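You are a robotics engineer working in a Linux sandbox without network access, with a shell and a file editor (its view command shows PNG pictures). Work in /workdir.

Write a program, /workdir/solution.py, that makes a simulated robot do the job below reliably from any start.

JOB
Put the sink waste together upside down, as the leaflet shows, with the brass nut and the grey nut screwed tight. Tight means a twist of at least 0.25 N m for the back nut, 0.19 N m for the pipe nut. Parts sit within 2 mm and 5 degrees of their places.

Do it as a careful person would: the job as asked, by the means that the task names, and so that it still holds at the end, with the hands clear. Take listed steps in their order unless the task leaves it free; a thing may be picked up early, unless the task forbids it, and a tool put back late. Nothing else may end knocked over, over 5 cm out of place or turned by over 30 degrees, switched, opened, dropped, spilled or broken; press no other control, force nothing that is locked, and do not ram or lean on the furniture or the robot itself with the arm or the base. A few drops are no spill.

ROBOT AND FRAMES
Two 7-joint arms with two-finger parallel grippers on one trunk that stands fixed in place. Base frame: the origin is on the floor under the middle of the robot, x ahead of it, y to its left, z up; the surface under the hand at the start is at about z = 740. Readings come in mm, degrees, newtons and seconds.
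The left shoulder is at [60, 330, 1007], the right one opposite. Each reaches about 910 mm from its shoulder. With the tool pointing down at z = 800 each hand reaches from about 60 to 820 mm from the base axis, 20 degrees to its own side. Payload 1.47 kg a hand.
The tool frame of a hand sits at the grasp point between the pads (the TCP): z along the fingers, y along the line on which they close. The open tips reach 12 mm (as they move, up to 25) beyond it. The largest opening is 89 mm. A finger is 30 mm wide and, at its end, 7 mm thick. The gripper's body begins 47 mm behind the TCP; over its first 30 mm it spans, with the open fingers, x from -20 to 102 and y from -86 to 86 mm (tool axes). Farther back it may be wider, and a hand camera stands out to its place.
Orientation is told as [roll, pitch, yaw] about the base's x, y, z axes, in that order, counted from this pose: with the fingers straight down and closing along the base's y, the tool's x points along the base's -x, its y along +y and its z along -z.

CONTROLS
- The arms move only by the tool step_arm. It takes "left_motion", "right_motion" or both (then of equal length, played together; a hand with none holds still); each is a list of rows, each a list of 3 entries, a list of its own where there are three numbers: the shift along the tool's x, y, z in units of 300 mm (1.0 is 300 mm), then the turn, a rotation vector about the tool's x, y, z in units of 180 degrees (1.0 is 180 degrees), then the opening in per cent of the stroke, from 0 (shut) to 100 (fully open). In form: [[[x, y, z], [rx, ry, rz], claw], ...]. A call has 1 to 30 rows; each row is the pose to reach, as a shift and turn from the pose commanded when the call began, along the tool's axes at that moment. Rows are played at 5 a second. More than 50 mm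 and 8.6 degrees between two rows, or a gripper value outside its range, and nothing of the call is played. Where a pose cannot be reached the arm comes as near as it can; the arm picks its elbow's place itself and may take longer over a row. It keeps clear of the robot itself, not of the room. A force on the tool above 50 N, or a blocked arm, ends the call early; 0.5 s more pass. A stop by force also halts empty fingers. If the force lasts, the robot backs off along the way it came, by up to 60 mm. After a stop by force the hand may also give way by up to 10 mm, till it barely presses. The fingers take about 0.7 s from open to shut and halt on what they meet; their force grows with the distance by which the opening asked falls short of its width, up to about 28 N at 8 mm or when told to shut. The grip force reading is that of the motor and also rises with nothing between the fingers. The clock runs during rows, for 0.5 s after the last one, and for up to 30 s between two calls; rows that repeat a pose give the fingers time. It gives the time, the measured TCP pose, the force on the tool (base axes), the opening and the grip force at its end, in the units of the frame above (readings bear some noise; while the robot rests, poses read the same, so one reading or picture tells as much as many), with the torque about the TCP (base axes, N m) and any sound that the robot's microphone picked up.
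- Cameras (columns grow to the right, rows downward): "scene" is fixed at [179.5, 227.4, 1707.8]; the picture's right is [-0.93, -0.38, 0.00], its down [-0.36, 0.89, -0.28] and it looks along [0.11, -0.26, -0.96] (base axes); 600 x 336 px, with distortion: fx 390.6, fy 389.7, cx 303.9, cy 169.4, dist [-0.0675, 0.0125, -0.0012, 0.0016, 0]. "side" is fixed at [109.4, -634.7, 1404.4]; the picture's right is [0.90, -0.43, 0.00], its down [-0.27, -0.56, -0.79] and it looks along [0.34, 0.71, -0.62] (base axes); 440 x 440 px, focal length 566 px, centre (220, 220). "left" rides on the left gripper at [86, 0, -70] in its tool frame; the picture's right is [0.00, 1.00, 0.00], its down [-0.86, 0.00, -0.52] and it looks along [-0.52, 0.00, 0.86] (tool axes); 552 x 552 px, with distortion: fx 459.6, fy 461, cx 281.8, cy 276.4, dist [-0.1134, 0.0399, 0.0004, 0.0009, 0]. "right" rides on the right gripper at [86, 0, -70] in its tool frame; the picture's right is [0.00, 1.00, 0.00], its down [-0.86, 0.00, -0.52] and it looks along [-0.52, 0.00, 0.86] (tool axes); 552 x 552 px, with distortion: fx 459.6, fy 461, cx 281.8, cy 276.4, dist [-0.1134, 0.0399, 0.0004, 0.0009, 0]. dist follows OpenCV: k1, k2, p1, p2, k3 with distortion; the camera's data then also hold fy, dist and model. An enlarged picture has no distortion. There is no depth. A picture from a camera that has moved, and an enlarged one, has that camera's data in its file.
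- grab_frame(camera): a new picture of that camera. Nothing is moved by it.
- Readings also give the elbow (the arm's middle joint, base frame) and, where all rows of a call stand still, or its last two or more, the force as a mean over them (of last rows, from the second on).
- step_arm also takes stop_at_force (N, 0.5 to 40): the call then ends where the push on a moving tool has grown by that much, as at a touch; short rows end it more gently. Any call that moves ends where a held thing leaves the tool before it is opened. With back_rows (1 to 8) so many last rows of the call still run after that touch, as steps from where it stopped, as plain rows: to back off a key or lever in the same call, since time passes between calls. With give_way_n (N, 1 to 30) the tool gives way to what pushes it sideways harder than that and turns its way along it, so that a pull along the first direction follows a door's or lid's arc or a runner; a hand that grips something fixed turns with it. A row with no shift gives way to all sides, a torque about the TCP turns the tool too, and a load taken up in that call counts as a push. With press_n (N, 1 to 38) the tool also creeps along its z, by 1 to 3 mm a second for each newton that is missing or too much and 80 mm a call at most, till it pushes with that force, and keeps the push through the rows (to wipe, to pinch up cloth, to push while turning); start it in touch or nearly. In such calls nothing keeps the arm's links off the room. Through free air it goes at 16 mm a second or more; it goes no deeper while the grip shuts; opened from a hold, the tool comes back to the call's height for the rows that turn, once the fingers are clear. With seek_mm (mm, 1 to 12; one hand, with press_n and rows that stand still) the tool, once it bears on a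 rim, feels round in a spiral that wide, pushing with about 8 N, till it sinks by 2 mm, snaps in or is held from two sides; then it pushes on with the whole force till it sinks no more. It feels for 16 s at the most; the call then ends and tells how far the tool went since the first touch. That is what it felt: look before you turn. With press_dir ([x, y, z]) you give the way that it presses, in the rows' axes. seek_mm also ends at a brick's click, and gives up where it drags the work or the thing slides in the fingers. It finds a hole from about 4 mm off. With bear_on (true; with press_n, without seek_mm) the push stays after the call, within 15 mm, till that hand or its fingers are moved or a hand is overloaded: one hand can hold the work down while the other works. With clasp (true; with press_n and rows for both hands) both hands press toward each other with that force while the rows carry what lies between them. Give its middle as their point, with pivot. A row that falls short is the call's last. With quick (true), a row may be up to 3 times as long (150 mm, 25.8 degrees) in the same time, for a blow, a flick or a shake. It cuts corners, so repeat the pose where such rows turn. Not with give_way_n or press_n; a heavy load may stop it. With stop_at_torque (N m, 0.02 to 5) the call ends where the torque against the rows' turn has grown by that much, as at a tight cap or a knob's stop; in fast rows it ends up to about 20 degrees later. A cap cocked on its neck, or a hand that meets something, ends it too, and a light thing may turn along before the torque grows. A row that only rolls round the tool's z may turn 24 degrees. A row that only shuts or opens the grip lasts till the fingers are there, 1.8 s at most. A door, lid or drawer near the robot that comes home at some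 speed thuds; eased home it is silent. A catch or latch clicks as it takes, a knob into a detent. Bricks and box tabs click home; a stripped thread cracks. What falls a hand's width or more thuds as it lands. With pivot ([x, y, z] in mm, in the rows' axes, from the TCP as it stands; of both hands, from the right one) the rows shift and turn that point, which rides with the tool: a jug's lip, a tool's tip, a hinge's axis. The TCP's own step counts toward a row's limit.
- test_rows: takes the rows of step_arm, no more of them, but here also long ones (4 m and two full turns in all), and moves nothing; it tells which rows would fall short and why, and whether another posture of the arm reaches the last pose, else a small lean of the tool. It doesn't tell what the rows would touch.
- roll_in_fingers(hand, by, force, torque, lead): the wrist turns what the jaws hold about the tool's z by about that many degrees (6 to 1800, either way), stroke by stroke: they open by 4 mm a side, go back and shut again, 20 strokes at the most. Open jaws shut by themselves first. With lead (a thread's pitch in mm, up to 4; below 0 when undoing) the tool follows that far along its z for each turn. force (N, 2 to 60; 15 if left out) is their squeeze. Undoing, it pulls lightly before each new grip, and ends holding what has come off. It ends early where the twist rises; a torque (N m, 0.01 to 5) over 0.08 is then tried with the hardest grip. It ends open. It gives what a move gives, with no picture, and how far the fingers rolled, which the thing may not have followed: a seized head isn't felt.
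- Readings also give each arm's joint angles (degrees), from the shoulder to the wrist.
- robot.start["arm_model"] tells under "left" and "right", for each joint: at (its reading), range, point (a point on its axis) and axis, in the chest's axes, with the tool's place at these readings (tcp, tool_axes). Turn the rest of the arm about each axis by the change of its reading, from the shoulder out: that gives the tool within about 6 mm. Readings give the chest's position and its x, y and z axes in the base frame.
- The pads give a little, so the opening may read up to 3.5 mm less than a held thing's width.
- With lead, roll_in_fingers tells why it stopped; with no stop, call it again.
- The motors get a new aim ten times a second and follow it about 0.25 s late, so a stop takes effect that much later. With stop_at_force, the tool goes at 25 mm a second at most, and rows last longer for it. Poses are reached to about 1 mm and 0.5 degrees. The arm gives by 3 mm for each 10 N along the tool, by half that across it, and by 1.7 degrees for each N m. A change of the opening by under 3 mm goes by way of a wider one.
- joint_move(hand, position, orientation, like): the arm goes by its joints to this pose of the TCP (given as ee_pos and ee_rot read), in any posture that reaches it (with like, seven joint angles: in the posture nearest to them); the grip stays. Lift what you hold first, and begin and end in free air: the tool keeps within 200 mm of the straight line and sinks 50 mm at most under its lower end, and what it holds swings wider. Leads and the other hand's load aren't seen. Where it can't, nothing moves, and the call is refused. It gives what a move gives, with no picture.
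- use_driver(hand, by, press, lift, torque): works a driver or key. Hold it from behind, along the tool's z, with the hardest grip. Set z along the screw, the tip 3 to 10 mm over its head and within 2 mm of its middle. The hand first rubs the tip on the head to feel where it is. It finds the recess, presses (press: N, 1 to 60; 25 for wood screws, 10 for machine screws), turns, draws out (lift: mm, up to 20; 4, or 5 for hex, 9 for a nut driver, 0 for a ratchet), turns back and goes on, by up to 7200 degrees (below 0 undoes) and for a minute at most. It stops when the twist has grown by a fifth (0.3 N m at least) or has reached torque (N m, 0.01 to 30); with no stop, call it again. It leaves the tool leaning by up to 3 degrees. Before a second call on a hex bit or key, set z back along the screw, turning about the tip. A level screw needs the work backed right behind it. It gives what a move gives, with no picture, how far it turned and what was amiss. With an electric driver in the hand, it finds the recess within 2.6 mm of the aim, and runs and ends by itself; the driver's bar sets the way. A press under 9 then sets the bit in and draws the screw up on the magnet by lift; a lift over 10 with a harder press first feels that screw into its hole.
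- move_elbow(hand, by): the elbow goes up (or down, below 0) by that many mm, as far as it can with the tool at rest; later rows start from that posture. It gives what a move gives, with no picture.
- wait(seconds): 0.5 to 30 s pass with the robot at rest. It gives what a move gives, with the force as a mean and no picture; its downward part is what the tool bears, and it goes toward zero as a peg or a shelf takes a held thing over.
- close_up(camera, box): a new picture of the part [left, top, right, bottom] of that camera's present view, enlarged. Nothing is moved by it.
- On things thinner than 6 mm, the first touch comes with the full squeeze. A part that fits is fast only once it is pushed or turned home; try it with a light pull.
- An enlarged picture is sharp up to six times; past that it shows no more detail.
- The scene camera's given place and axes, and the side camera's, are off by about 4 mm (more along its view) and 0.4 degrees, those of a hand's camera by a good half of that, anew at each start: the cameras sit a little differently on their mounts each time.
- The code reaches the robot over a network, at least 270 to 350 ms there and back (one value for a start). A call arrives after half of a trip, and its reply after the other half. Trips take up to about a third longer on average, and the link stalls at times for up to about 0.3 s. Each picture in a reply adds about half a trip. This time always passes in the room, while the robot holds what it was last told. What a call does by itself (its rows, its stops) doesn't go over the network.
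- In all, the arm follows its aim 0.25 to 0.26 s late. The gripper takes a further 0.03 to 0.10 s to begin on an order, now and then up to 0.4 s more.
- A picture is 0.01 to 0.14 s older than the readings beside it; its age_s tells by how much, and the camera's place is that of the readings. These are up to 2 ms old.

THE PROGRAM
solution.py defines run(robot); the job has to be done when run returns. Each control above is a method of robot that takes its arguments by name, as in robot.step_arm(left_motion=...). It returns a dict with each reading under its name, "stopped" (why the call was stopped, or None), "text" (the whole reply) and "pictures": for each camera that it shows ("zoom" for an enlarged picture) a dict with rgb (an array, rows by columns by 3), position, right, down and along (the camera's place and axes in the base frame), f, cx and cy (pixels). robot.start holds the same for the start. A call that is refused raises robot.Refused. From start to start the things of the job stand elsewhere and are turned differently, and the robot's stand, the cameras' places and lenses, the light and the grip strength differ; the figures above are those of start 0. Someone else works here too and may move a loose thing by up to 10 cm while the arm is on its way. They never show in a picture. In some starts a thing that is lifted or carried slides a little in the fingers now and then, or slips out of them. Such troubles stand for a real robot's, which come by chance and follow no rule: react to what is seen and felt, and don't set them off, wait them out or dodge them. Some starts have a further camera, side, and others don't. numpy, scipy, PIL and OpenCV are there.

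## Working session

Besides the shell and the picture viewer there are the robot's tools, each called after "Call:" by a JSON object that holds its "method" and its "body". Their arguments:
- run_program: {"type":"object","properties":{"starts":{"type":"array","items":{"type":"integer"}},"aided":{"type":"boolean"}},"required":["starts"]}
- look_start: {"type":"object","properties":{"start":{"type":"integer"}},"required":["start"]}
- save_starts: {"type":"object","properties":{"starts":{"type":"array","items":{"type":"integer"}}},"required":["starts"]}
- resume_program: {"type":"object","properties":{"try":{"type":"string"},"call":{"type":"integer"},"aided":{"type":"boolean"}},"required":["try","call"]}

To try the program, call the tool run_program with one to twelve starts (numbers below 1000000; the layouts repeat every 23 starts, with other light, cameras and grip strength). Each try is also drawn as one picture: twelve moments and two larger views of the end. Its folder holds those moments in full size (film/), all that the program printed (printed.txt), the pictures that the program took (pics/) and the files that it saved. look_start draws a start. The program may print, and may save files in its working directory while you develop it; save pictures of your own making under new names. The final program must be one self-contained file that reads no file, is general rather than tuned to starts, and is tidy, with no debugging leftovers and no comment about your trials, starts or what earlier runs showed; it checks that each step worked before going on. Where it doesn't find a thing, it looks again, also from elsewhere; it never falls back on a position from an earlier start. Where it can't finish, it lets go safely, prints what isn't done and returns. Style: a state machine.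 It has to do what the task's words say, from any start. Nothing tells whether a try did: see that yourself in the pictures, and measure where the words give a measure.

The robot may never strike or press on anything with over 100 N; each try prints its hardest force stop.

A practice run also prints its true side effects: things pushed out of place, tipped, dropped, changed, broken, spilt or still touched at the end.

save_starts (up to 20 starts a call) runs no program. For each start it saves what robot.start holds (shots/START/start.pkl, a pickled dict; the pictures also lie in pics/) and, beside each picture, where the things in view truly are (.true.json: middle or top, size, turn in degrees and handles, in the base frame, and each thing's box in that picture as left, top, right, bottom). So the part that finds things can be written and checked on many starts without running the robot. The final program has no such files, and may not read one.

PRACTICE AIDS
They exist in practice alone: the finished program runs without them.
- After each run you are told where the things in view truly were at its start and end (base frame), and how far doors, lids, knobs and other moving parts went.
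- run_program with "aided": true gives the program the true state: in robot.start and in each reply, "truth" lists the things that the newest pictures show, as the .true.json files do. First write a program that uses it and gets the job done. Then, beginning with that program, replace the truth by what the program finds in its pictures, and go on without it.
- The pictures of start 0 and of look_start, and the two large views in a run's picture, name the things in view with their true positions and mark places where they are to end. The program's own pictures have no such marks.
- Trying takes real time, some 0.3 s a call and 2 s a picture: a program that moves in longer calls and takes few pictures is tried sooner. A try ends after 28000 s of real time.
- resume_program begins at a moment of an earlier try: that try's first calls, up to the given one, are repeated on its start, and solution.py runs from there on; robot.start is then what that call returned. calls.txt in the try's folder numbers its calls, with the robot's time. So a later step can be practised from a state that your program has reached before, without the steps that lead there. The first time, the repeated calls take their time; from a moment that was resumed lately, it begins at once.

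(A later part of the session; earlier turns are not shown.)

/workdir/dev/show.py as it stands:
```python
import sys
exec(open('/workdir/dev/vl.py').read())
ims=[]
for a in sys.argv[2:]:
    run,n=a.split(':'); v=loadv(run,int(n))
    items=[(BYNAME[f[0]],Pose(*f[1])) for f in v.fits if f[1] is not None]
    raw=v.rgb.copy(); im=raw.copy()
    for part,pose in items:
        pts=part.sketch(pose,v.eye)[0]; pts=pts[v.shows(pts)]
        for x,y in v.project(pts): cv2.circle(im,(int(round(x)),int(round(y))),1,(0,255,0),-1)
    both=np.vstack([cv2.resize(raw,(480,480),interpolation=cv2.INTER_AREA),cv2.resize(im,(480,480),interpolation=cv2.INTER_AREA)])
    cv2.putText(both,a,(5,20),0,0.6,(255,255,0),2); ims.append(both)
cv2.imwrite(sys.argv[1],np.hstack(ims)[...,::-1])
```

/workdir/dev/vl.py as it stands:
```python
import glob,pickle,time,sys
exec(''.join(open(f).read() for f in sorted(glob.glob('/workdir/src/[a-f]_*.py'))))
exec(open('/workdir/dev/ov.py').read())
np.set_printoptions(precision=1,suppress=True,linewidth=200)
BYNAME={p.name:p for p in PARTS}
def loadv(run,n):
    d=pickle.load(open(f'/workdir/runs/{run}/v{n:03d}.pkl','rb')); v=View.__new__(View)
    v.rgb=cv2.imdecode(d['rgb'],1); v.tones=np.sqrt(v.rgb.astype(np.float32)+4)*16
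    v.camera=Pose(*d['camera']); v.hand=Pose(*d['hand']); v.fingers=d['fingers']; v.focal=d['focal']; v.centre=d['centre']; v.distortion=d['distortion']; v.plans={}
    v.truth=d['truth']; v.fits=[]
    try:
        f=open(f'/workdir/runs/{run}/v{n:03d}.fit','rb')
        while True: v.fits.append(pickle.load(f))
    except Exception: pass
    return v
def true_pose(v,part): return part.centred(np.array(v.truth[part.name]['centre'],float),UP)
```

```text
                                                                                                                                                                                                                                                                                                                                                                                                                                                                                                                                                                                                                                                                                                                                                                                                                                                                                                                                                                                                                                                                                                                                                                                                                                                                                                                                                                                                                                                                                                                                                                                                                                                                                                                                                                                                                                                                                                                                                                                                                    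                                                                                                                                                                                                                                                                                                                                                                                                                                                                                                                                                   
END t 795.2 stack 9 tight 2

start 104: the program ran to its end; ended at 798 s after 304 calls; force stops 0; side effects: none; picture: runs/033_start104/film.png
truly, at the start (base frame, mm): rubber washer middle [430.0, 175.0, 758.0], turned -90.0 degrees; fibre washer middle [335.0, 175.0, 758.0], turned -90.0 degrees; collar seal middle [330.0, 90.0, 755.0], turned -90.0 degrees; tail pipe middle [346.0, -192.0, 795.0], turned 81.0 degrees; trap nut middle [466.0, -28.0, 758.0], turned -58.0 degrees; cone seal middle [290.0, 20.0, 755.0], turned 100.0 degrees; back nut middle [425.0, 87.0, 755.0], turned -90.0 degrees; pipe nut middle [269.0, -214.0, 759.0], turned 145.0 degrees; teal cloth middle [383.0, 334.0, 758.0]; sink waste middle [380.0, -10.0, 771.0], turned -90.0 degrees; orange towel middle [624.0, 346.0, 760.0]; parts board middle [380.0, -10.0, 748.0], turned -90.0 degrees; leaflet middle [664.0, -2.0, 873.0], turned -86.0 degrees
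truly, at the end (base frame, mm): rubber washer middle [379.0, -8.0, 753.0], turned -118.0 degrees; fibre washer middle [379.0, -8.0, 758.0], turned -103.0 degrees; collar seal middle [380.0, -8.0, 794.0], turned -95.0 degrees; tail pipe middle [379.0, -8.0, 843.0], turned 107.0 degrees; trap nut middle [379.0, -8.0, 819.0], turned -91.0 degrees; cone seal middle [379.0, -8.0, 820.0], turned 101.0 degrees; back nut middle [380.0, -8.0, 767.0], turned -123.0 degrees; pipe nut middle [380.0, -8.0, 796.0], turned 158.0 degrees; divider middle [390.0, -550.0, 774.0], turned 0.0 degrees; divider middle [390.0, -595.0, 774.0], turned 0.0 degrees; divider middle [390.0, -640.0, 774.0], turned 0.0 degrees; slotted block middle [390.0, -595.0, 749.0], turned 0.0 degrees; teal cloth middle [383.0, 334.0, 758.0]; linen tray middle [480.0, -390.0, 763.0], turned -90.0 degrees
                                                                                                                                                                                                                                                                                                                                                                                                                                                                                                                                                                                                                                                                                                                                                                                                                                                                                                                                                                                                                                                                                                                                                                                                                                                                                                                                                                                                                                                                                                                                                                                 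                                                                                                                                                                                                                                                                                                                                                                                                                                                                                                                                                                                                                                                                                                                                                                                                                                                                                                                                                                                      
END t 797.4 stack 9 tight 2

start 105: the program ran to its end; ended at 792 s after 299 calls; force stops 0; side effects: none; picture: runs/033_start105/film.png
truly, at the start (base frame, mm): rubber washer middle [430.0, 175.0, 758.0], turned -90.0 degrees; fibre washer middle [335.0, 175.0, 758.0], turned -90.0 degrees; collar seal middle [240.0, 38.0, 747.0], turned -147.0 degrees; tail pipe middle [372.0, -111.0, 795.0], turned -144.0 degrees; trap nut middle [245.0, -207.0, 750.0], turned -90.0 degrees; cone seal middle [368.0, -180.0, 755.0], turned 28.0 degrees; back nut middle [425.0, 87.0, 755.0], turned -90.0 degrees; pipe nut middle [297.0, -67.0, 761.0], turned 10.0 degrees; sink waste middle [380.0, -10.0, 771.0], turned -90.0 degrees; parts board middle [380.0, -10.0, 748.0], turned -90.0 degrees; leaflet middle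 [652.0, -16.0, 873.0], turned -97.0 degrees; linen tray middle [480.0, -390.0, 763.0], turned -90.0 degrees; teal cloth middle [383.0, 334.0, 758.0]
truly, at the end (base frame, mm): rubber washer middle [382.0, -6.0, 753.0], turned -169.0 degrees; fibre washer middle [382.0, -5.0, 758.0], turned -110.0 degrees; collar seal middle [383.0, -6.0, 794.0], turned 176.0 degrees; tail pipe middle [383.0, -6.0, 843.0], turned -162.0 degrees; trap nut middle [383.0, -6.0, 819.0], turned -60.0 degrees; cone seal middle [382.0, -6.0, 820.0], turned 61.0 degrees; back nut middle [382.0, -5.0, 767.0], turned -115.0 degrees; pipe nut middle [382.0, -5.0, 796.0], turned -25.0 degrees; divider middle [390.0, -550.0, 774.0], turned 0.0 degrees; divider middle [390.0, -595.0, 774.0], turned 0.0 degrees; divider middle [390.0, -640.0, 774.0], turned 0.0 degrees; slotted block middle [390.0, -595.0, 749.0], turned 0.0 degrees; teal cloth middle [383.0, 334.0, 758.0]; linen tray middle [480.0, -390.0, 763.0], turned -90.0 degrees
                                                                                                                                                                                                                                                                                                                                                                                                                                                                                                                                                                                                                                                                                                                                                                                                                                                                                                                                                                                                                                                                                                                                                                                                                                                                                                                                                                                                                           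                                                                                                                                                                                                                                                                                                                                                                                                                                                                                                                                                                                                                                                                                                                                                                                                                                                                                                                                                                                                                                                                                                                                            
END t 792.1 stack 9 tight 2

start 106: the program ran to its end; ended at 751 s after 296 calls; force stops 0; side effects: none; picture: runs/033_start106/film.png
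truly, at the start (base frame, mm): rubber washer middle [480.0, 225.0, 758.0], turned -90.0 degrees; fibre washer middle [385.0, 225.0, 758.0], turned -90.0 degrees; collar seal middle [289.0, 62.0, 747.0], turned -91.0 degrees; tail pipe middle [284.0, -12.0, 787.0], turned 87.0 degrees; trap nut middle [499.0, -102.0, 758.0], turned 69.0 degrees; cone seal middle [292.0, -119.0, 747.0], turned 86.0 degrees; back nut middle [475.0, 137.0, 755.0], turned -90.0 degrees; pipe nut middle [404.0, -47.0, 761.0], turned -64.0 degrees; sink waste middle [430.0, 40.0, 771.0], turned -90.0 degrees; parts board middle [430.0, 40.0, 748.0], turned -90.0 degrees; leaflet middle [703.0, 36.0, 873.0], turned -87.0 degrees; teal cloth middle [433.0, 384.0, 758.0]; linen tray middle [530.0, -340.0, 763.0], turned -90.0 degrees
truly, at the end (base frame, mm): rubber washer middle [429.0, 38.0, 753.0], turned -143.0 degrees; fibre washer middle [429.0, 38.0, 758.0], turned -173.0 degrees; collar seal middle [428.0, 37.0, 794.0], turned -124.0 degrees; tail pipe middle [428.0, 37.0, 843.0], turned 56.0 degrees; trap nut middle [428.0, 36.0, 819.0], turned 69.0 degrees; cone seal middle [428.0, 37.0, 820.0], turned 116.0 degrees; back nut middle [428.0, 37.0, 767.0], turned -163.0 degrees; pipe nut middle [428.0, 37.0, 796.0], turned -95.0 degrees; divider middle [440.0, -500.0, 774.0], turned 0.0 degrees; divider middle [440.0, -545.0, 774.0], turned 0.0 degrees; divider middle [440.0, -590.0, 774.0], turned 0.0 degrees; slotted block middle [440.0, -545.0, 749.0], turned 0.0 degrees; teal cloth middle [433.0, 384.0, 758.0]; linen tray middle [530.0, -340.0, 763.0], turned -90.0 degrees
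                                                                                                                                                                                                                                                                                                                                                                                                                                                                                                                                                                                                                                                                                                                                                                                                                                                                                                                                                                                                                                                                                                                                                                                                                                                                                                                                                                                                                                                                                                                                                                                                                                                                                                                                                                                                                                                                                                                                                                                                                                                                                                                                                                                                                                                                                                                                                                                                                                                                                                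                                                                       
END t 750.4 stack 9 tight 2

start 107: the program ran to its end; ended at 842 s after 328 calls; force stops 0; side effects: none; picture: runs/033_start107/film.png
truly, at the start (base frame, mm): rubber washer middle [430.0, 175.0, 758.0], turned -90.0 degrees; fibre washer middle [335.0, 175.0, 758.0], turned -90.0 degrees; collar seal middle [230.0, 217.0, 747.0], turned -97.0 degrees; tail pipe middle [478.0, -79.0, 795.0], turned 74.0 degrees; trap nut middle [459.0, -166.0, 758.0], turned -169.0 degrees; cone seal middle [268.0, -73.0, 752.0], turned 1.0 degrees; back nut middle [264.0, 53.0, 753.0], turned -174.0 degrees; pipe nut middle [237.0, -232.0, 753.0], turned -8.0 degrees; sink waste middle [380.0, -10.0, 771.0], turned -90.0 degrees; leaflet middle [636.0, -30.0, 873.0], turned -90.0 degrees; parts board middle [380.0, -10.0, 748.0], turned -90.0 degrees; teal cloth middle [383.0, 334.0, 758.0]; linen tray middle [480.0, -390.0, 763.0], turned -90.0 degrees; orange towel middle [624.0, 346.0, 760.0]
truly, at the end (base frame, mm): rubber washer middle [376.0, 0.0, 753.0], turned -30.0 degrees; fibre washer middle [376.0, 0.0, 758.0], turned -30.0 degrees; collar seal middle [376.0, 1.0, 794.0], turned -128.0 degrees; tail pipe middle [376.0, 0.0, 843.0], turned 47.0 degrees; trap nut middle [376.0, 1.0, 819.0], turned -139.0 degrees; cone seal middle [377.0, 0.0, 820.0], turned 45.0 degrees; back nut middle [376.0, 0.0, 767.0], turned -178.0 degrees; pipe nut middle [376.0, 0.0, 796.0], turned 36.0 degrees; divider middle [390.0, -550.0, 774.0], turned 0.0 degrees; divider middle [390.0, -595.0, 774.0], turned 0.0 degrees; divider middle [390.0, -640.0, 774.0], turned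 0.0 degrees; slotted block middle [390.0, -595.0, 749.0], turned 0.0 degrees; teal cloth middle [383.0, 334.0, 758.0]; linen tray middle [480.0, -390.0, 763.0], turned -90.0 degrees
                                                                                                                                                                                                                                                                                                                                                                                                                                                                                                                                                                                                                                                                                                                                                                                                                                                                                                                                                                                                                                                                                                                                                                                                                                                                                                                                                                                                                                                                                                                                                                                                                                                                                                                                                                                                                                                                                                                                                                                                                                                                                                                                                                                                                                                                                                         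                                                                                                                                                                                                                                                              
END t 841.6 stack 9 tight 2
```

```bash
cd /workdir; for s in $(seq 96 107); do echo "== $s"; grep -E "Setback|Not done" runs/033_start$s/printed.txt | cut -c1-150 | uniq -c; done; cat /tmp/m/a.txt | cut -c1-250
```

```text
== 96
     11 Setback: the trap nut is not to be seen
      1 Not done: the rubber washer is not on; the fibre washer is not on; the back nut is not on; the collar seal is not on; the tail pipe is not on; the pip
== 97
      1 Setback: joint_move was refused: it found no way there; nothing moved
== 98
== 99
      2 Setback: the stack is not where it was
      1 Setback: the left arm does not get to its place
      1 Setback: joint_move was refused: it found no way there; nothing moved
      1 Setback: the stack is not where it was
== 100
== 101
== 102
== 103
== 104
== 105
== 106
== 107
      2 Setback: joint_move was refused: it found no way there; nothing moved
== 0 L0 ok t681 cpu96 approaches 11 setdowns 0 ['drop back nut 1', 'move back nut', 'move collar seal', 'drop collar seal 1'] 
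     Setback: the left hand was stopped on its way
== 1 L1 ok t645 cpu53 approaches 11 setdowns 0 ['move rubber washer', 'move rubber washer', 'move rubber washer', 'move cone seal'] 
== 2 L2 ok t697 cpu332 approaches 11 setdowns 0 ['move pipe nut', 'move tail pipe', 'move pipe nut', 'move pipe nut'] 
== 3 L3 FAIL t230 cpu85 approaches 11 setdowns 0 ['drop rubber washer 1'] 
     Setback: the right hand was stopped on its way
     Setback: there is no way to take the rubber washer
     Setback: there is no way to take the rubber washer
     Setback: there is no way to take the rubber washer
     Setback: there is no way to take the rubber washer
     Setback: there is no way to take the rubber washer
     Setback: there is no way to take the rubber washer
     Setback: there is no way to take the rubber washer
     Setback: there is no way to take the rubber washer
     Setback: there is no way to take the rubber washer
     Setback: there is no way to take the rubber washer
     Not done: the rubber washer is not on; the fibre washer is not on; the back nut is not on; the collar seal is not on; the tail pipe is not on; the pipe nut is not on; the trap nut is not on; the cone seal is not on; the back nut is not tight; th
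== 4 L4 ok t742 cpu518 approaches 11 setdowns 0 ['drop fibre washer 1', 'drop collar seal 1', 'drop tail pipe -0', 'move tail pipe'] [('insert', 'left hand hits fibre washer'), ('insert', 'left hand hits rubber washer')]
     Setback: the fibre washer has left the fingers
     Setback: the left hand was stopped on its way
     Setback: the left hand was stopped on its way
== 5 L5 ok t667 cpu350 approaches 11 setdowns 0 ['drop rubber washer 1', 'move tail pipe', 'move cone seal', 'drop cone seal 1'] 
     Setback: the left hand was stopped on its way
     Setback: the cone seal has left the fingers
== 6 L6 ok t640 cpu111 approaches 9 setdowns 0 ['move cone seal', 'move cone seal'] 
== 7 L7 ok t805 cpu122 approaches 14 setdowns 2 ['drop tail pipe -0', 'drop tail pipe -0', 'move pipe nut', 'move trap nut'] [('set_down', 'right hand in the floor'), ('set_down', 'tail pipe let go 14 high')]
     Setback: the stack is not where it was
     Setback: the stack is not where it was
     Setback: the stack is not where it was
     Setback: the right hand was stopped on its way
     Setback: the left hand was stopped on its way
     Setback: the stack is not where it was
== 8 L8 ok t640 cpu59 approaches 10 setdowns 0 ['move cone seal', 'move pipe nut', 'move cone seal', 'move cone seal'] 
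== 9 L9 ok t679 cpu77 approaches 11 setdowns 0 ['move collar seal', 'drop tail pipe -0', 'move tail pipe', 'move tail pipe'] 
     Setback: the left hand was stopped on its way
== 10 L10 ok t652 cpu77 approaches 10 setdowns 0 ['move collar seal', 'move collar seal', 'move pipe nut', 'move pipe nut'] 
== 11 L11 ok t677 cpu81 approaches 12 setdowns 0 ['move rubber washer', 'move cone seal', 'move trap nut', 'move trap nut'] 
```

```bash
cd /workdir; grep -E "STATE|Setback|SEE|MOUNT" runs/033_start96/printed.txt | cut -c1-150 | head -120
```

```text
STATE clear_view None t0.0 cpu1
STATE find_waste None t3.3 cpu1
    SEE v2 sink waste 0.69 [378.1 -10.2 775.5] tilt 0.0 err [-1.9 -0.2  4.5] tilt 0
STATE calibrate None t5.8 cpu3
    SEE v3 sink waste 0.71 [377.3 -10.2 774.2] tilt 0.0 err [-2.7 -0.2  3.2] tilt 0
    SEE v4 sink waste 0.66 [377.2  -8.2 774.5] tilt 0.0 err [-2.8  1.8  3.5] tilt 0
    SEE v5 sink waste 0.68 [378.8  -9.2 775.9] tilt 0.0 err [-1.2  0.8  4.9] tilt 0
    SEE v6 sink waste 0.69 [382.1  -7.4 773.9] tilt 0.0 err [2.1 2.6 2.9] tilt 0
    SEE v7 sink waste 0.73 [382.7  -9.6 774.6] tilt 0.0 err [2.7 0.4 3.6] tilt 0
    SEE v8 sink waste 0.69 [382.3 -11.1 774.2] tilt 0.0 err [ 2.3 -1.1  3.2] tilt 0
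    MOUNT 6 [-2.3  0.5  3.3] [-2.5 -0.2 -2.4] [379.8  -9.9 771.2] miss 0.13
STATE calibrate None t32.8 cpu8
    SEE v9 sink waste 0.74 [379.8  -9.7 768. ] tilt 0.0 err [-0.2  0.3 -3. ] tilt 0
    SEE v10 sink waste 0.75 [379.9 -10.1 767.4] tilt 0.0 err [-0.1 -0.1 -3.6] tilt 0
    SEE v11 sink waste 0.71 [381.1 -11.5 768.9] tilt 0.0 err [ 1.1 -1.5 -2.1] tilt 0
    SEE v12 sink waste 0.59 [380.8  -9.5 768.3] tilt 0.0 err [ 0.8  0.5 -2.7] tilt 0
    SEE v13 sink waste 0.77 [381.2  -9.1 767.6] tilt 0.0 err [ 1.2  0.9 -3.4] tilt 0
    SEE v14 sink waste 0.72 [380.7  -9.  768. ] tilt 0.0 err [ 0.7  1.  -3. ] tilt 0
    MOUNT 6 [-0.7  0.3 -3.2] [ 1.7  0.2 -1.4] [380.4  -9.4 770.9] miss 0.08
STATE find_leaflet None t62.7 cpu12
STATE survey None t71.1 cpu13
    SEE v18 fibre washer 0.81 [335.2 175.8 758.4] tilt 1.4 err [0.2 0.8 0.4] tilt 0
    SEE v19 back nut 0.75 [425.4  88.1 755.9] tilt 1.8 err [0.4 1.1 0.9] tilt 0
    SEE v20 collar seal 0.79 [283.6 -48.3 755.8] tilt 0.4 err [0.6 0.7 0.8] tilt 0
    SEE v21 rubber washer 0.79 [430.3 176.1 758. ] tilt 0.3 err [ 0.3  1.1 -0. ] tilt 0
    SEE v22 tail pipe 0.25 [213.7 143.3 756.2] tilt 86.0 err [-250.3  197.3  -38.8] tilt 0
    SEE v24 tail pipe 0.33 [591.3 146.3 800.2] tilt 4.1 err [127.3 200.3   5.2] tilt 0
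    SEE v25 tail pipe 0.34 [575.3 106.5 793.3] tilt 25.4 err [111.3 160.5  -1.7] tilt 0
    SEE v26 tail pipe 0.32 [525.  222.2 770.8] tilt 96.1 err [ 61.  276.2 -24.2] tilt 0
    SEE v28 cone seal 0.89 [ 351.6 -161.3  756.4] tilt 0.7 err [0.6 0.7 1.4] tilt 0
    SEE v29 trap nut 0.29 [468.3 -66.2 767.4] tilt 19.9 err [  0.3 135.8   9.4] tilt 0
    SEE v30 trap nut 0.43 [ 468.1 -197.8  761.3] tilt 26.5 err [0.1 4.2 3.3] tilt 0
    SEE v31 trap nut 0.30 [ 264.9 -174.3  760.5] tilt 7.7 err [-203.1   27.7    2.5] tilt 0
    SEE v32 pipe nut 0.47 [469.2 -68.3 765.3] tilt 15.5 err [207.2 107.7   7.3] tilt 11
    SEE v33 pipe nut 0.61 [ 468.2 -199.9  763.5] tilt 6.8 err [206.2 -23.9   5.5] tilt 11
    SEE v34 tail pipe 0.79 [464.2 -53.3 795.4] tilt 0.2 err [0.2 0.7 0.4] tilt 0
    SEE v36 trap nut 0.29 [ 258.5 -178.2  768.7] tilt 16.0 err [-209.5   23.8   10.7] tilt 0
    SEE v38 trap nut 0.38 [ 261.3 -175.4  767.4] tilt 15.4 err [-206.7   26.6    9.4] tilt 0
STATE find_part trap nut t152.5 cpu76
    SEE v43 trap nut 0.29 [465.5 -61.2 753.7] tilt 26.9 err [ -2.5 140.8  -4.3] tilt 0
    SEE v44 trap nut 0.30 [ 265.2 -174.1  760.8] tilt 8.0 err [-202.8   27.9    2.8] tilt 0
    SEE v46 trap nut 0.32 [ 258.8 -177.4  770.7] tilt 14.6 err [-209.2   24.6   12.7] tilt 0
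    SEE v48 trap nut 0.38 [ 261.4 -175.3  767.7] tilt 15.2 err [-206.6   26.7    9.7] tilt 0
Setback: the trap nut is not to be seen
STATE recover trap nut t191.6 cpu94
STATE find_stack trap nut t191.6 cpu94
    SEE v51 sink waste 0.70 [380.2  -9.5 771.1] tilt 0.0 err [0.2 0.5 0.1] tilt 0
STATE find_part trap nut t196.0 cpu95
    SEE v55 trap nut 0.38 [469.  -58.6 748.1] tilt 21.6 err [  1.  143.4  -9.9] tilt 0
    SEE v57 trap nut 0.27 [ 260.3 -175.9  771.3] tilt 23.8 err [-207.7   26.1   13.3] tilt 0
    SEE v59 trap nut 0.38 [ 260.9 -175.4  766.5] tilt 16.2 err [-207.1   26.6    8.5] tilt 0
Setback: the trap nut is not to be seen
STATE recover trap nut t227.1 cpu110
STATE find_stack trap nut t227.1 cpu110
    SEE v62 sink waste 0.67 [380.1  -9.6 770.8] tilt 0.0 err [ 0.1  0.4 -0.2] tilt 0
STATE find_part trap nut t231.0 cpu111
    SEE v66 trap nut 0.31 [466.8 -60.9 750.7] tilt 11.8 err [ -1.2 141.1  -7.3] tilt 0
    SEE v68 trap nut 0.25 [ 257.6 -178.2  771. ] tilt 15.3 err [-210.4   23.8   13. ] tilt 0
    SEE v70 trap nut 0.36 [ 262.8 -176.   773.1] tilt 16.5 err [-205.2   26.    15.1] tilt 0
Setback: the trap nut is not to be seen
STATE recover trap nut t261.8 cpu125
STATE find_stack trap nut t261.8 cpu125
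    SEE v73 sink waste 0.70 [380.2  -9.3 770.7] tilt 0.0 err [ 0.2  0.7 -0.3] tilt 0
STATE find_part trap nut t265.7 cpu125
    SEE v76 trap nut 0.33 [472.1 -52.5 765.8] tilt 27.0 err [  4.1 149.5   7.8] tilt 0
    SEE v78 trap nut 0.34 [468.  -58.6 755.8] tilt 15.1 err [ -0.  143.4  -2.2] tilt 0
    SEE v81 trap nut 0.36 [ 261.6 -175.3  767.7] tilt 20.1 err [-206.4   26.7    9.7] tilt 0
Setback: the trap nut is not to be seen
STATE recover trap nut t296.1 cpu140
STATE find_stack trap nut t296.1 cpu140
    SEE v84 sink waste 0.72 [380.3  -9.3 770.8] tilt 0.0 err [ 0.3  0.7 -0.2] tilt 0
STATE find_part trap nut t300.2 cpu141
    SEE v89 trap nut 0.32 [503.4 -50.6 751.3] tilt 36.7 err [ 35.4 151.4  -6.7] tilt 0
    SEE v90 trap nut 0.25 [ 257.2 -180.7  761.6] tilt 4.9 err [-210.8   21.3    3.6] tilt 0
    SEE v92 trap nut 0.39 [ 263.4 -174.7  774. ] tilt 21.8 err [-204.6   27.3   16. ] tilt 0
Setback: the trap nut is not to be seen
STATE recover trap nut t332.2 cpu155
STATE find_stack trap nut t332.2 cpu155
    SEE v95 sink waste 0.72 [380.1  -9.5 771.3] tilt 0.0 err [0.1 0.5 0.3] tilt 0
STATE find_part trap nut t337.6 cpu156
    SEE v100 trap nut 0.32 [470.5 -53.8 759.4] tilt 22.5 err [  2.5 148.2   1.4] tilt 0
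    SEE v102 trap nut 0.33 [ 258.6 -176.1  773.4] tilt 4.9 err [-209.4   25.9   15.4] tilt 0
Setback: the trap nut is not to be seen
STATE recover trap nut t373.8 cpu169
STATE find_stack trap nut t373.8 cpu169
    SEE v105 sink waste 0.72 [380.2  -9.1 770.3] tilt 0.0 err [ 0.2  0.9 -0.7] tilt 0
STATE find_part trap nut t378.6 cpu170
    SEE v110 trap nut 0.28 [ 258.5 -179.4  766.3] tilt 1.6 err [-209.5   22.6    8.3] tilt 0
    SEE v112 trap nut 0.34 [ 258.9 -176.   774.5] tilt 6.8 err [-209.1   26.    16.5] tilt 0
Setback: the trap nut is not to be seen
STATE recover trap nut t416.4 cpu184
STATE find_stack trap nut t416.4 cpu184
    SEE v115 sink waste 0.75 [380.   -9.4 770.6] tilt 0.0 err [ 0.   0.6 -0.4] tilt 0
STATE find_part trap nut t422.2 cpu184
    SEE v119 trap nut 0.31 [464.2 -60.4 748.9] tilt 24.9 err [ -3.8 141.6  -9.1] tilt 0
    SEE v121 trap nut 0.25 [ 258.5 -177.3  770.6] tilt 1.7 err [-209.5   24.7   12.6] tilt 0
    SEE v123 trap nut 0.30 [ 254.7 -172.6  754.1] tilt 18.5 err [-213.3   29.4   -3.9] tilt 0
Setback: the trap nut is not to be seen
STATE recover trap nut t453.9 cpu200
STATE find_stack trap nut t453.9 cpu200
    SEE v126 sink waste 0.74 [380.2  -9.3 770.6] tilt 0.0 err [ 0.2  0.7 -0.4] tilt 0
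STATE find_part trap nut t458.0 cpu200
    SEE v132 trap nut 0.36 [ 261.5 -175.2  767.4] tilt 21.1 err [-206.5   26.8    9.4] tilt 0
    SEE v134 trap nut 0.27 [ 257.9 -175.7  772. ] tilt 2.6 err [-210.1   26.3   14. ] tilt 0
Setback: the trap nut is not to be seen
STATE recover trap nut t483.5 cpu214
STATE find_stack trap nut t483.5 cpu214
    SEE v136 sink waste 0.69 [380.5  -9.6 770.6] tilt 0.0 err [ 0.5  0.4 -0.4] tilt 0
STATE find_part trap nut t489.7 cpu214
    SEE v142 trap nut 0.37 [ 261.2 -176.4  768.4] tilt 21.9 err [-206.8   25.6   10.4] tilt 0
Setback: the trap nut is not to be seen
STATE recover trap nut t523.6 cpu225
STATE find_stack trap nut t523.6 cpu225
    SEE v145 sink waste 0.72 [380.2  -9.5 770.6] tilt 0.0 err [ 0.2  0.5 -0.4] tilt 0
STATE find_part trap nut t529.7 cpu226
    SEE v150 trap nut 0.33 [ 258.7 -176.2  772.4] tilt 15.6 err [-209.3   25.8   14.4] tilt 0
    SEE v152 trap nut 0.33 [ 259.2 -175.1  767.9] tilt 5.9 err [-208.8   26.9    9.9] tilt 0
Setback: the trap nut is not to be seen
STATE give_up trap nut t561.1 cpu238
STATE recover trap nut t561.1 cpu238
```

```bash
cd /workdir; export OMP_NUM_THREADS=1; python dev/show.py view/a.png 033_start96:27 033_start96:30 033_start96:33 033_start96:31
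```

```text
(no output)
```

View /workdir/view/a.png

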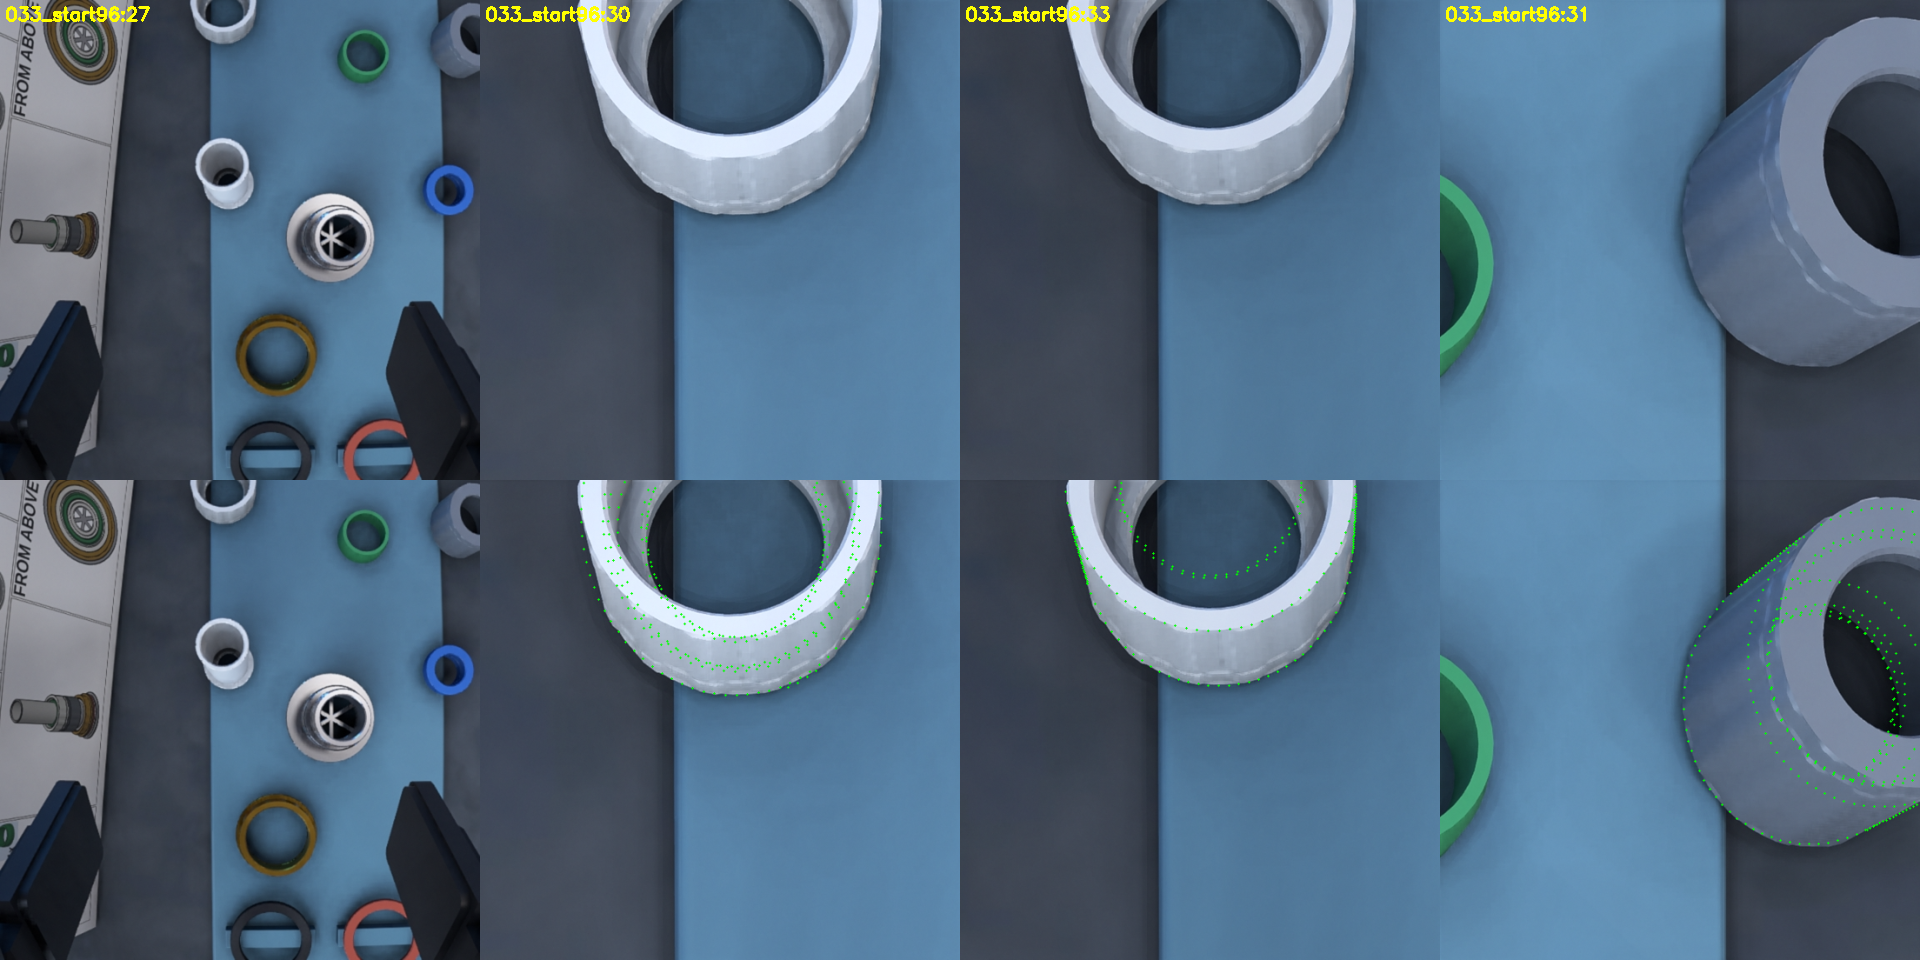

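```bash
cd /workdir; for s in 97 107 99; do echo "== $s"; grep -B7 -A8 "joint_move was refused" runs/033_start$s/printed.txt | cut -c1-190; done
```

```text
== 97
      r step_3 t770.8 [388.1, -14.9, 846.5] [0.6, 9.9, -30.0] F [0.12, 0.17, 0.05] T [0.0, 0.02, -0.03] g 68.3 0.0 q [42, 9, -2, 127, 13, 47, -119]   
STATE check trap nut t770.8 cpu112
      r step_12 t774.4 [351.1, -12.4, 945.2] [-0.2, -0.2, -0.5] F [-0.24, -0.18, -0.17] T [-0.01, 0.0, -0.06] g 88.5 0.0 q [45, -5, 2, 127, 0, 58, -132]   
    SEE v60 trap nut 0.82 [384.1 -12.5 820.7] tilt 0.3 err [-0.9  0.5  1.7] tilt 0
STATE approach cone seal t774.4 cpu112
      r step_3 t779.1 [351.9, -13.5, 956.7] [-0.2, -0.2, -0.5] F [0.17, 0.14, 0.45] T [0.04, 0.03, -0.01] g 88.5 0.0 q [45, -6, 2, 126, 0, 60, -132]   
      r joint0 t782.2 [299.7, -520.5, 1080.2] [0.0, 0.0, 179.8] F [0.4, 0.6, 0.3] T [0.02, 0.06, -0.04] g 88.5 0.1 q [-37, -33, 0, 128, 0, 84, -37]   
Setback: joint_move was refused: it found no way there; nothing moved
STATE recover cone seal t782.2 cpu115
STATE find_stack cone seal t782.2 cpu115
      l joint0 t786.4 [421.5, 11.1, 973.1] [-0.1, 31.2, 29.8] F [-0.2, -0.1, -0.1] T [-0.03, 0.0, 0.0] g 88.8 0.1 q [27, 13, 1, 100, 26, 83, -128]   
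    SEE v62 back nut 0.78 [383.6 -11.8 767.6] tilt 0.0 err [-0.4  0.2  0.6] tilt 0
STATE check cone seal t786.4 cpu115
      l step_7 t790.5 [350.5, -10.4, 946.0] [0.0, -0.1, 0.0] F [-0.2, -0.2, 0.5] T [0.0, -0.02, -0.01] g 88.8 0.1 q [38, -2, 11, 123, 0, 59, -130]   
    SEE v63 cone seal 0.00 None None 
STATE approach cone seal t790.5 cpu116
== 107
      r step_4 t381.9 [381.2, -7.9, 785.7] [0.0, 0.1, -35.4] F [0.2, -0.3, -0.3] T [0.01, -0.01, 0.0] g 78.6 0.1 q [49, 15, -4, 131, 2, 33, -101]   
STATE check back nut t381.9 cpu76
      r step_9 t385.0 [370.3, -2.0, 868.1] [-0.1, 0.4, -29.7] F [-0.01, -0.08, 0.07] T [0.0, 0.02, -0.04] g 88.8 0.0 q [49, 4, -2, 129, 0, 46, -104]   
STATE check_nut back nut t385.0 cpu76
    SEE v45 back nut 0.76 [379.5  -7.1 769.2] tilt 0.0 err [-0.5 -0.1  2.2] tilt 0
STATE approach collar seal t385.0 cpu76
      r step_4 t388.6 [371.2, -2.0, 917.8] [-0.1, 0.4, -29.7] F [-0.24, -0.05, -0.11] T [-0.03, -0.01, 0.0] g 88.8 0.0 q [48, 0, -2, 125, 0, 54, -104]   
Setback: joint_move was refused: it found no way there; nothing moved
STATE recover collar seal t388.6 cpu77
STATE find_stack collar seal t388.6 cpu77
      r step_10 t392.0 [375.9, -39.6, 973.9] [-0.1, 30.9, -90.0] F [0.1, 0.3, 0.3] T [0.0, 0.01, 0.01] g 88.8 0.1 q [43, -19, -10, 142, 33, 43, -78]   
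    SEE v47 back nut 0.80 [381.   -7.5 769.1] tilt 0.0 err [ 1.  -0.5  2.1] tilt 0
STATE check collar seal t392.0 cpu78
      r step_5 t395.6 [382.0, 5.6, 884.9] [0.1, 0.0, -89.6] F [0.3, 0.6, 0.3] T [0.03, -0.03, -0.01] g 88.8 0.0 q [43, 4, 2, 125, 0, 49, -44]   
    SEE v48 collar seal 0.00 None None 
STATE approach collar seal t395.6 cpu79
--
      r step_7 t454.0 [381.7, -5.7, 882.7] [-0.3, -0.5, -105.4] F [-0.3, -2.6, 3.4] T [-0.09, 0.01, -0.04] g 31.9 27.8 q [37, 4, 7, 126, 0, 49, -28]   _force=12.00
      r step_3 t456.2 [381.7, -5.7, 882.7] [-0.4, -0.4, -105.3] F [0.16, -0.09, -0.11] T [-0.02, -0.01, -0.01] g 48.1 0.1 q [37, 4, 7, 126, 0, 49, -29]   
STATE check tail pipe t456.2 cpu85
      r step_9 t459.4 [383.4, 26.8, 969.8] [0.1, 0.1, -89.9] F [-0.02, 0.07, 0.3] T [-0.02, 0.0, 0.0] g 88.7 0.1 q [38, 2, 9, 114, 0, 63, -42]   
    SEE v54 tail pipe 0.85 [381.1  -6.5 843.9] tilt 0.3 err [0.1 0.5 0.9] tilt 0
STATE approach pipe nut t459.4 cpu86
      r joint0 t466.4 [299.4, -519.9, 1080.0] [0.0, -0.1, -179.9] F [-0.1, -0.9, 0.8] T [-0.02, 0.01, -0.01] g 88.7 0.0 q [-37, -33, 0, 128, 0, 85, -38]   
Setback: joint_move was refused: it found no way there; nothing moved
STATE recover pipe nut t466.4 cpu89
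STATE find_stack pipe nut t466.4 cpu89
      l joint0 t470.2 [379.3, 29.5, 974.4] [0.0, 31.1, 90.2] F [0.7, 0.6, 0.3] T [-0.03, 0.02, -0.01] g 88.9 0.0 q [33, -17, 0, 140, 37, 44, -80]   
    SEE v56 back nut 0.78 [381.7  -6.9 767.9] tilt 0.0 err [0.7 0.1 0.9] tilt 0
STATE check pipe nut t470.2 cpu90
      l step_7 t474.2 [366.6, -34.3, 930.6] [0.0, 0.0, 60.1] F [-0.9, -0.5, 0.0] T [-0.02, -0.01, 0.02] g 88.9 0.0 q [37, 3, 12, 119, 0, 57, -69]   
    SEE v57 pipe nut 0.27 [381.1  -6.7 801.8] tilt 4.2 err [144.1 225.3  48.8] tilt 0
STATE approach pipe nut t474.2 cpu91
== 99
      l step_12 t513.1 [391.2, 88.9, 919.5] [67.0, -34.9, -52.5] F [0.2, 0.5, -0.6] T [-0.03, 0.03, 0.0] g 31.2 27.0 q [-20, -115, 97, 147, 62, 52, 175]  ['left hand out of reach, approached
      l step_11 t514.1 [392.1, 88.4, 919.6] [66.4, -34.9, -52.1] F [1.7, 0.1, -0.8] T [0.03, 0.0, -0.02] g 31.2 27.2 q [-20, -115, 97, 147, 62, 52, 175]  ['left hand out of reach, approached
      l step_11 t515.1 [393.0, 88.1, 920.3] [66.6, -35.4, -52.2] F [1.0, 0.1, 0.4] T [0.01, -0.01, 0.03] g 31.2 27.2 q [-20, -115, 97, 147, 63, 51, 175]  ['left hand out of reach, approached
Setback: the left arm does not get to its place
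STATE recover tail pipe t515.1 cpu110
STATE set_down tail pipe t515.1 cpu110
      l step_4 t516.6 [393.2, 89.1, 929.2] [66.5, -35.4, -52.1] F [-0.3, 0.2, 0.1] T [-0.01, -0.04, -0.02] g 31.2 27.2 q [-21, -115, 95, 147, 62, 51, 174]  ["left hand out of reach, approach
Setback: joint_move was refused: it found no way there; nothing moved
STATE recover tail pipe t516.6 cpu111
STATE find_stack tail pipe t516.6 cpu111
      l joint0 t520.7 [404.5, -2.2, 973.3] [-0.1, 30.8, -179.9] F [-0.3, 0.4, -0.7] T [-0.02, 0.05, -0.01] g 31.2 27.0 q [49, -9, 2, 133, -36, 41, 76]   
    SEE v67 back nut 0.00 None None 
    SEE v67 back nut 0.00 None None 
    SEE v67 back nut 0.00 None None 
    SEE v67 back nut 0.00 None None 
    SEE v67 back nut 0.00 None None 
```

```bash
cd /workdir; for s in 102 103; do echo "== $s"; grep -B8 -A8 -E "STOP[0-9]+ [^T]" runs/033_start$s/printed.txt | cut -c1-250; done; for s in $(seq 97 107); do echo "== $s"; grep REL runs/033_start$s/printed.txt | awk '{printf "%s ", ($2=="start"? "| " $3 " start" : $3 ":" $5) ; printf "(%s) ", $NF} END {print ""}'; done
```

```text
== 102
      r step_23 t360.7 [428.7, -9.1, 784.9] [0.1, 0.2, -29.4] F [0.7, 0.6, 10.8] T [-0.09, 0.01, 0.18] g 60.7 24.8 q [43, 20, -2, 124, 2, 35, -111]   
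      r step_29 t361.9 [428.3, -9.5, 783.9] [-0.1, 0.0, -34.1] F [0.9, -1.3, -0.8] T [0.13, -0.08, -0.04] g 60.7 24.6 q [44, 20, -3, 124, 2, 35, -106] STOP2 TORQUE  torque=0.10
      r step_9 t364.9 [428.8, -9.3, 785.2] [-0.1, 0.3, -30.0] F [0.7, 1.0, 9.9] T [0.04, -0.01, -0.08] g 61.1 24.7 q [43, 20, -2, 124, 1, 36, -110]   
STATE tighten back nut t364.9 cpu99
    REL start back nut (90.0, [428.0, -9.0, 767.0]) -99.0 -87.0 rel 171.0
      r step_3 t366.7 [428.4, -9.2, 783.6] [0.0, 0.1, -30.2] F [-0.2, 0.1, 25.0] T [0.45, -0.23, 0.06] g 61.1 24.6 q [43, 20, -2, 124, 1, 35, -109]   
      r step_3 t368.1 [428.5, -9.1, 783.6] [0.0, 0.0, -30.2] F [-4.4, -3.9, 41.3] T [-0.06, 0.06, 0.01] g 61.1 24.5 q [43, 20, -2, 124, 1, 35, -109]   
      r step_2 t369.3 [428.5, -9.1, 783.6] [0.0, 0.0, -30.2] F [-3.2, -2.3, 39.7] T [-0.24, 0.14, -0.07] g 61.1 24.3 q [43, 20, -2, 124, 1, 35, -109]   
      r step_11 t373.6 [428.1, -7.4, 783.8] [0.0, 0.2, -56.8] F [-1.6, -1.1, 3.7] T [-0.27, 0.2, 0.02] g 60.6 24.3 q [47, 20, -6, 124, 4, 35, -84] STOP11 the force on the tool passed its limit at 50 N (the readings are from after the stop)  torque=0.
      r step_2 t374.8 [429.4, -8.7, 783.8] [0.0, 0.3, -56.7] F [-4.2, -0.5, 8.2] T [-0.01, 0.0, 0.0] g 60.6 23.2 q [47, 20, -6, 124, 4, 35, -85]   
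    REL factor 2 reached False back nut (67.0, [429.0, -8.0, 767.0]) -115.0 -87.0 rel 178.0
      r step_4 t376.9 [429.6, -9.2, 783.7] [0.0, 0.1, -56.7] F [-1.6, 0.9, 32.7] T [0.17, -0.18, -0.03] g 60.6 24.0 q [46, 20, -6, 124, 3, 35, -85]   
      r step_2 t378.1 [429.6, -9.2, 783.6] [0.0, 0.0, -56.7] F [1.1, 0.4, 35.8] T [0.06, 0.09, -0.08] g 60.6 23.9 q [46, 20, -6, 123, 3, 35, -85]   
      r step_2 t379.3 [429.6, -9.2, 783.6] [0.0, 0.0, -56.7] F [-3.2, -3.7, 43.6] T [0.23, -0.37, 0.05] g 60.6 24.4 q [46, 20, -6, 123, 3, 35, -84]   
      r step_2 t380.5 [429.6, -9.1, 783.6] [0.0, 0.0, -56.7] F [-2.3, -2.7, 41.2] T [-0.28, 0.47, 0.14] g 60.6 23.6 q [46, 20, -6, 123, 3, 35, -84]   
      r step_6 t381.6 [429.7, -9.8, 783.6] [0.0, 0.0, -57.0] F [-4.0, -2.3, 7.5] T [0.0, -0.24, -0.1] g 60.6 23.9 q [46, 20, -5, 124, 3, 35, -84] STOP2 TORQUE  torque=0.31
      r step_2 t382.8 [428.8, -8.9, 783.9] [0.0, 0.0, -57.0] F [0.4, -1.8, 1.6] T [-0.08, 0.13, 0.02] g 60.6 23.5 q [46, 20, -5, 124, 3, 35, -84]   
== 103
      r step_29 t361.3 [428.8, 39.4, 783.8] [0.1, 0.2, 90.7] F [-0.2, -1.3, 0.7] T [-0.03, 0.1, 0.05] g 61.7 27.6 q [87, 34, -45, 114, 34, 45, 110] STOP29 TORQUE  torque=0.10
      r step_23 t367.1 [429.8, 40.2, 784.4] [0.1, 0.2, -29.9] F [0.6, 0.3, 9.7] T [-0.04, 0.03, 0.08] g 61.3 27.7 q [46, 25, -1, 116, 1, 38, -106]   
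      r step_29 t375.0 [428.3, 38.8, 783.8] [0.0, -0.3, 165.4] F [0.1, -0.9, 3.0] T [0.13, -0.08, -0.02] g 61.0 27.1 q [74, 29, -31, 115, 22, 41, 44] STOP21 TORQUE  torque=0.10
      r step_19 t380.0 [429.8, 41.4, 785.4] [-0.1, 0.0, -30.1] F [-0.5, -0.3, 11.7] T [0.03, -0.01, -0.07] g 61.7 28.0 q [46, 25, -1, 115, 0, 39, -105]   
STATE tighten back nut t380.0 cpu101
    REL start back nut (87.0, [430.0, 41.0, 767.0]) 105.0 -29.0 rel 18.0
      r step_3 t381.9 [430.0, 41.3, 783.7] [0.0, 0.2, -30.1] F [0.7, -0.5, 25.5] T [0.05, -0.01, -0.22] g 61.7 27.7 q [45, 25, 0, 115, 0, 38, -105]   
      r step_3 t383.3 [429.9, 41.4, 783.6] [0.0, -0.1, -30.0] F [-0.7, -2.1, 38.1] T [0.04, 0.04, -0.01] g 61.7 28.3 q [45, 25, 0, 115, 0, 38, -105]   
      r step_11 t387.6 [429.3, 43.0, 783.5] [0.0, -0.2, -56.9] F [0.0, 0.0, 0.5] T [-0.02, 0.04, 0.01] g 61.7 27.2 q [50, 25, -5, 115, 3, 38, -80] STOP11 the force on the tool passed its limit at 50 N (the readings are from after the stop)  torque=0.
      r step_2 t388.9 [429.4, 41.6, 783.7] [0.0, -0.1, -56.9] F [-0.4, 1.6, 1.9] T [-0.06, 0.05, -0.01] g 61.7 27.5 q [50, 25, -5, 115, 3, 38, -80]   
    REL factor 2 reached False back nut (61.0, [430.0, 41.0, 767.0]) 83.0 -29.0 rel 22.0
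      r step_4 t391.0 [429.9, 40.7, 783.5] [-0.1, 0.1, -56.9] F [-3.3, -2.3, 29.6] T [0.52, -0.69, -0.05] g 61.7 27.1 q [49, 25, -4, 115, 3, 38, -80]   
      r step_2 t392.2 [429.9, 40.8, 783.4] [0.0, -0.1, -56.9] F [-0.4, -0.5, 40.8] T [-0.51, 0.68, 0.12] g 61.7 28.0 q [49, 25, -4, 115, 3, 38, -80]   
      r step_6 t394.2 [429.9, 40.4, 783.5] [0.0, -0.1, -63.1] F [0.1, 0.4, -0.5] T [0.02, -0.02, 0.01] g 61.7 27.5 q [50, 25, -5, 115, 3, 38, -74] STOP4 TORQUE  torque=0.31
      r step_2 t395.4 [430.1, 40.9, 783.6] [0.0, -0.1, -63.1] F [-1.0, -0.6, 0.9] T [0.05, -0.05, 0.02] g 61.7 27.3 q [50, 25, -5, 115, 3, 38, -74]   
    REL factor 1.25 reached True back nut (55.0, [430.0, 41.0, 767.0]) 77.0 -29.0 rel 22.0
      r step_4 t397.7 [430.6, 41.5, 785.9] [0.0, 0.0, -63.1] F [0.1, 0.4, 0.0] T [0.0, 0.05, -0.01] g 77.9 0.1 q [50, 25, -5, 115, 3, 39, -74]   
== 97
| back start (-91.0) 2:True (-87.0) 1.25:True (-86.0) | pipe start (90.0) 2:True (104.0) 1.25:True (104.0) 
== 98
| back start (-44.0) 2:True (-38.0) 1.25:False (-37.0) | back start (-37.0) 2:False (-35.0) 1.25:True (-35.0) | pipe start (-13.0) 2:True (-3.0) 1.25:True (-3.0) 
== 99
| back start (121.0) 2:True (127.0) 1.25:True (127.0) | pipe start (-7.0) 2:True (5.0) 1.25:True (5.0) 
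== 100
| back start (-145.0) 2:True (-141.0) 1.25:True (-141.0) | pipe start (-57.0) 2:False (-47.0) 1.25:True (-48.0) 
== 101
| back start (162.0) 2:True (167.0) 1.25:True (168.0) | pipe start (-52.0) 2:True (-38.0) 1.25:True (-39.0) 
== 102
| back start (171.0) 2:False (178.0) 1.25:True (178.0) | pipe start (79.0) 2:True (90.0) 1.25:True (90.0) 
== 103
| back start (18.0) 2:False (22.0) 1.25:True (22.0) | pipe start (92.0) 2:True (104.0) 1.25:True (104.0) 
== 104
| back start (1.0) 2:True (4.0) 1.25:True (6.0) | pipe start (73.0) 2:True (83.0) 1.25:True (83.0) 
== 105
| back start (-14.0) 2:True (-10.0) 1.25:True (-9.0) | pipe start (-110.0) 2:True (-99.0) 1.25:True (-99.0) 
== 106
| back start (32.0) 2:True (34.0) 1.25:True (35.0) | pipe start (-44.0) 2:True (-33.0) 1.25:True (-33.0) 
== 107
| back start (145.0) 2:True (150.0) 1.25:True (150.0) | pipe start (-75.0) 2:True (-64.0) 1.25:True (-64.0) 
```

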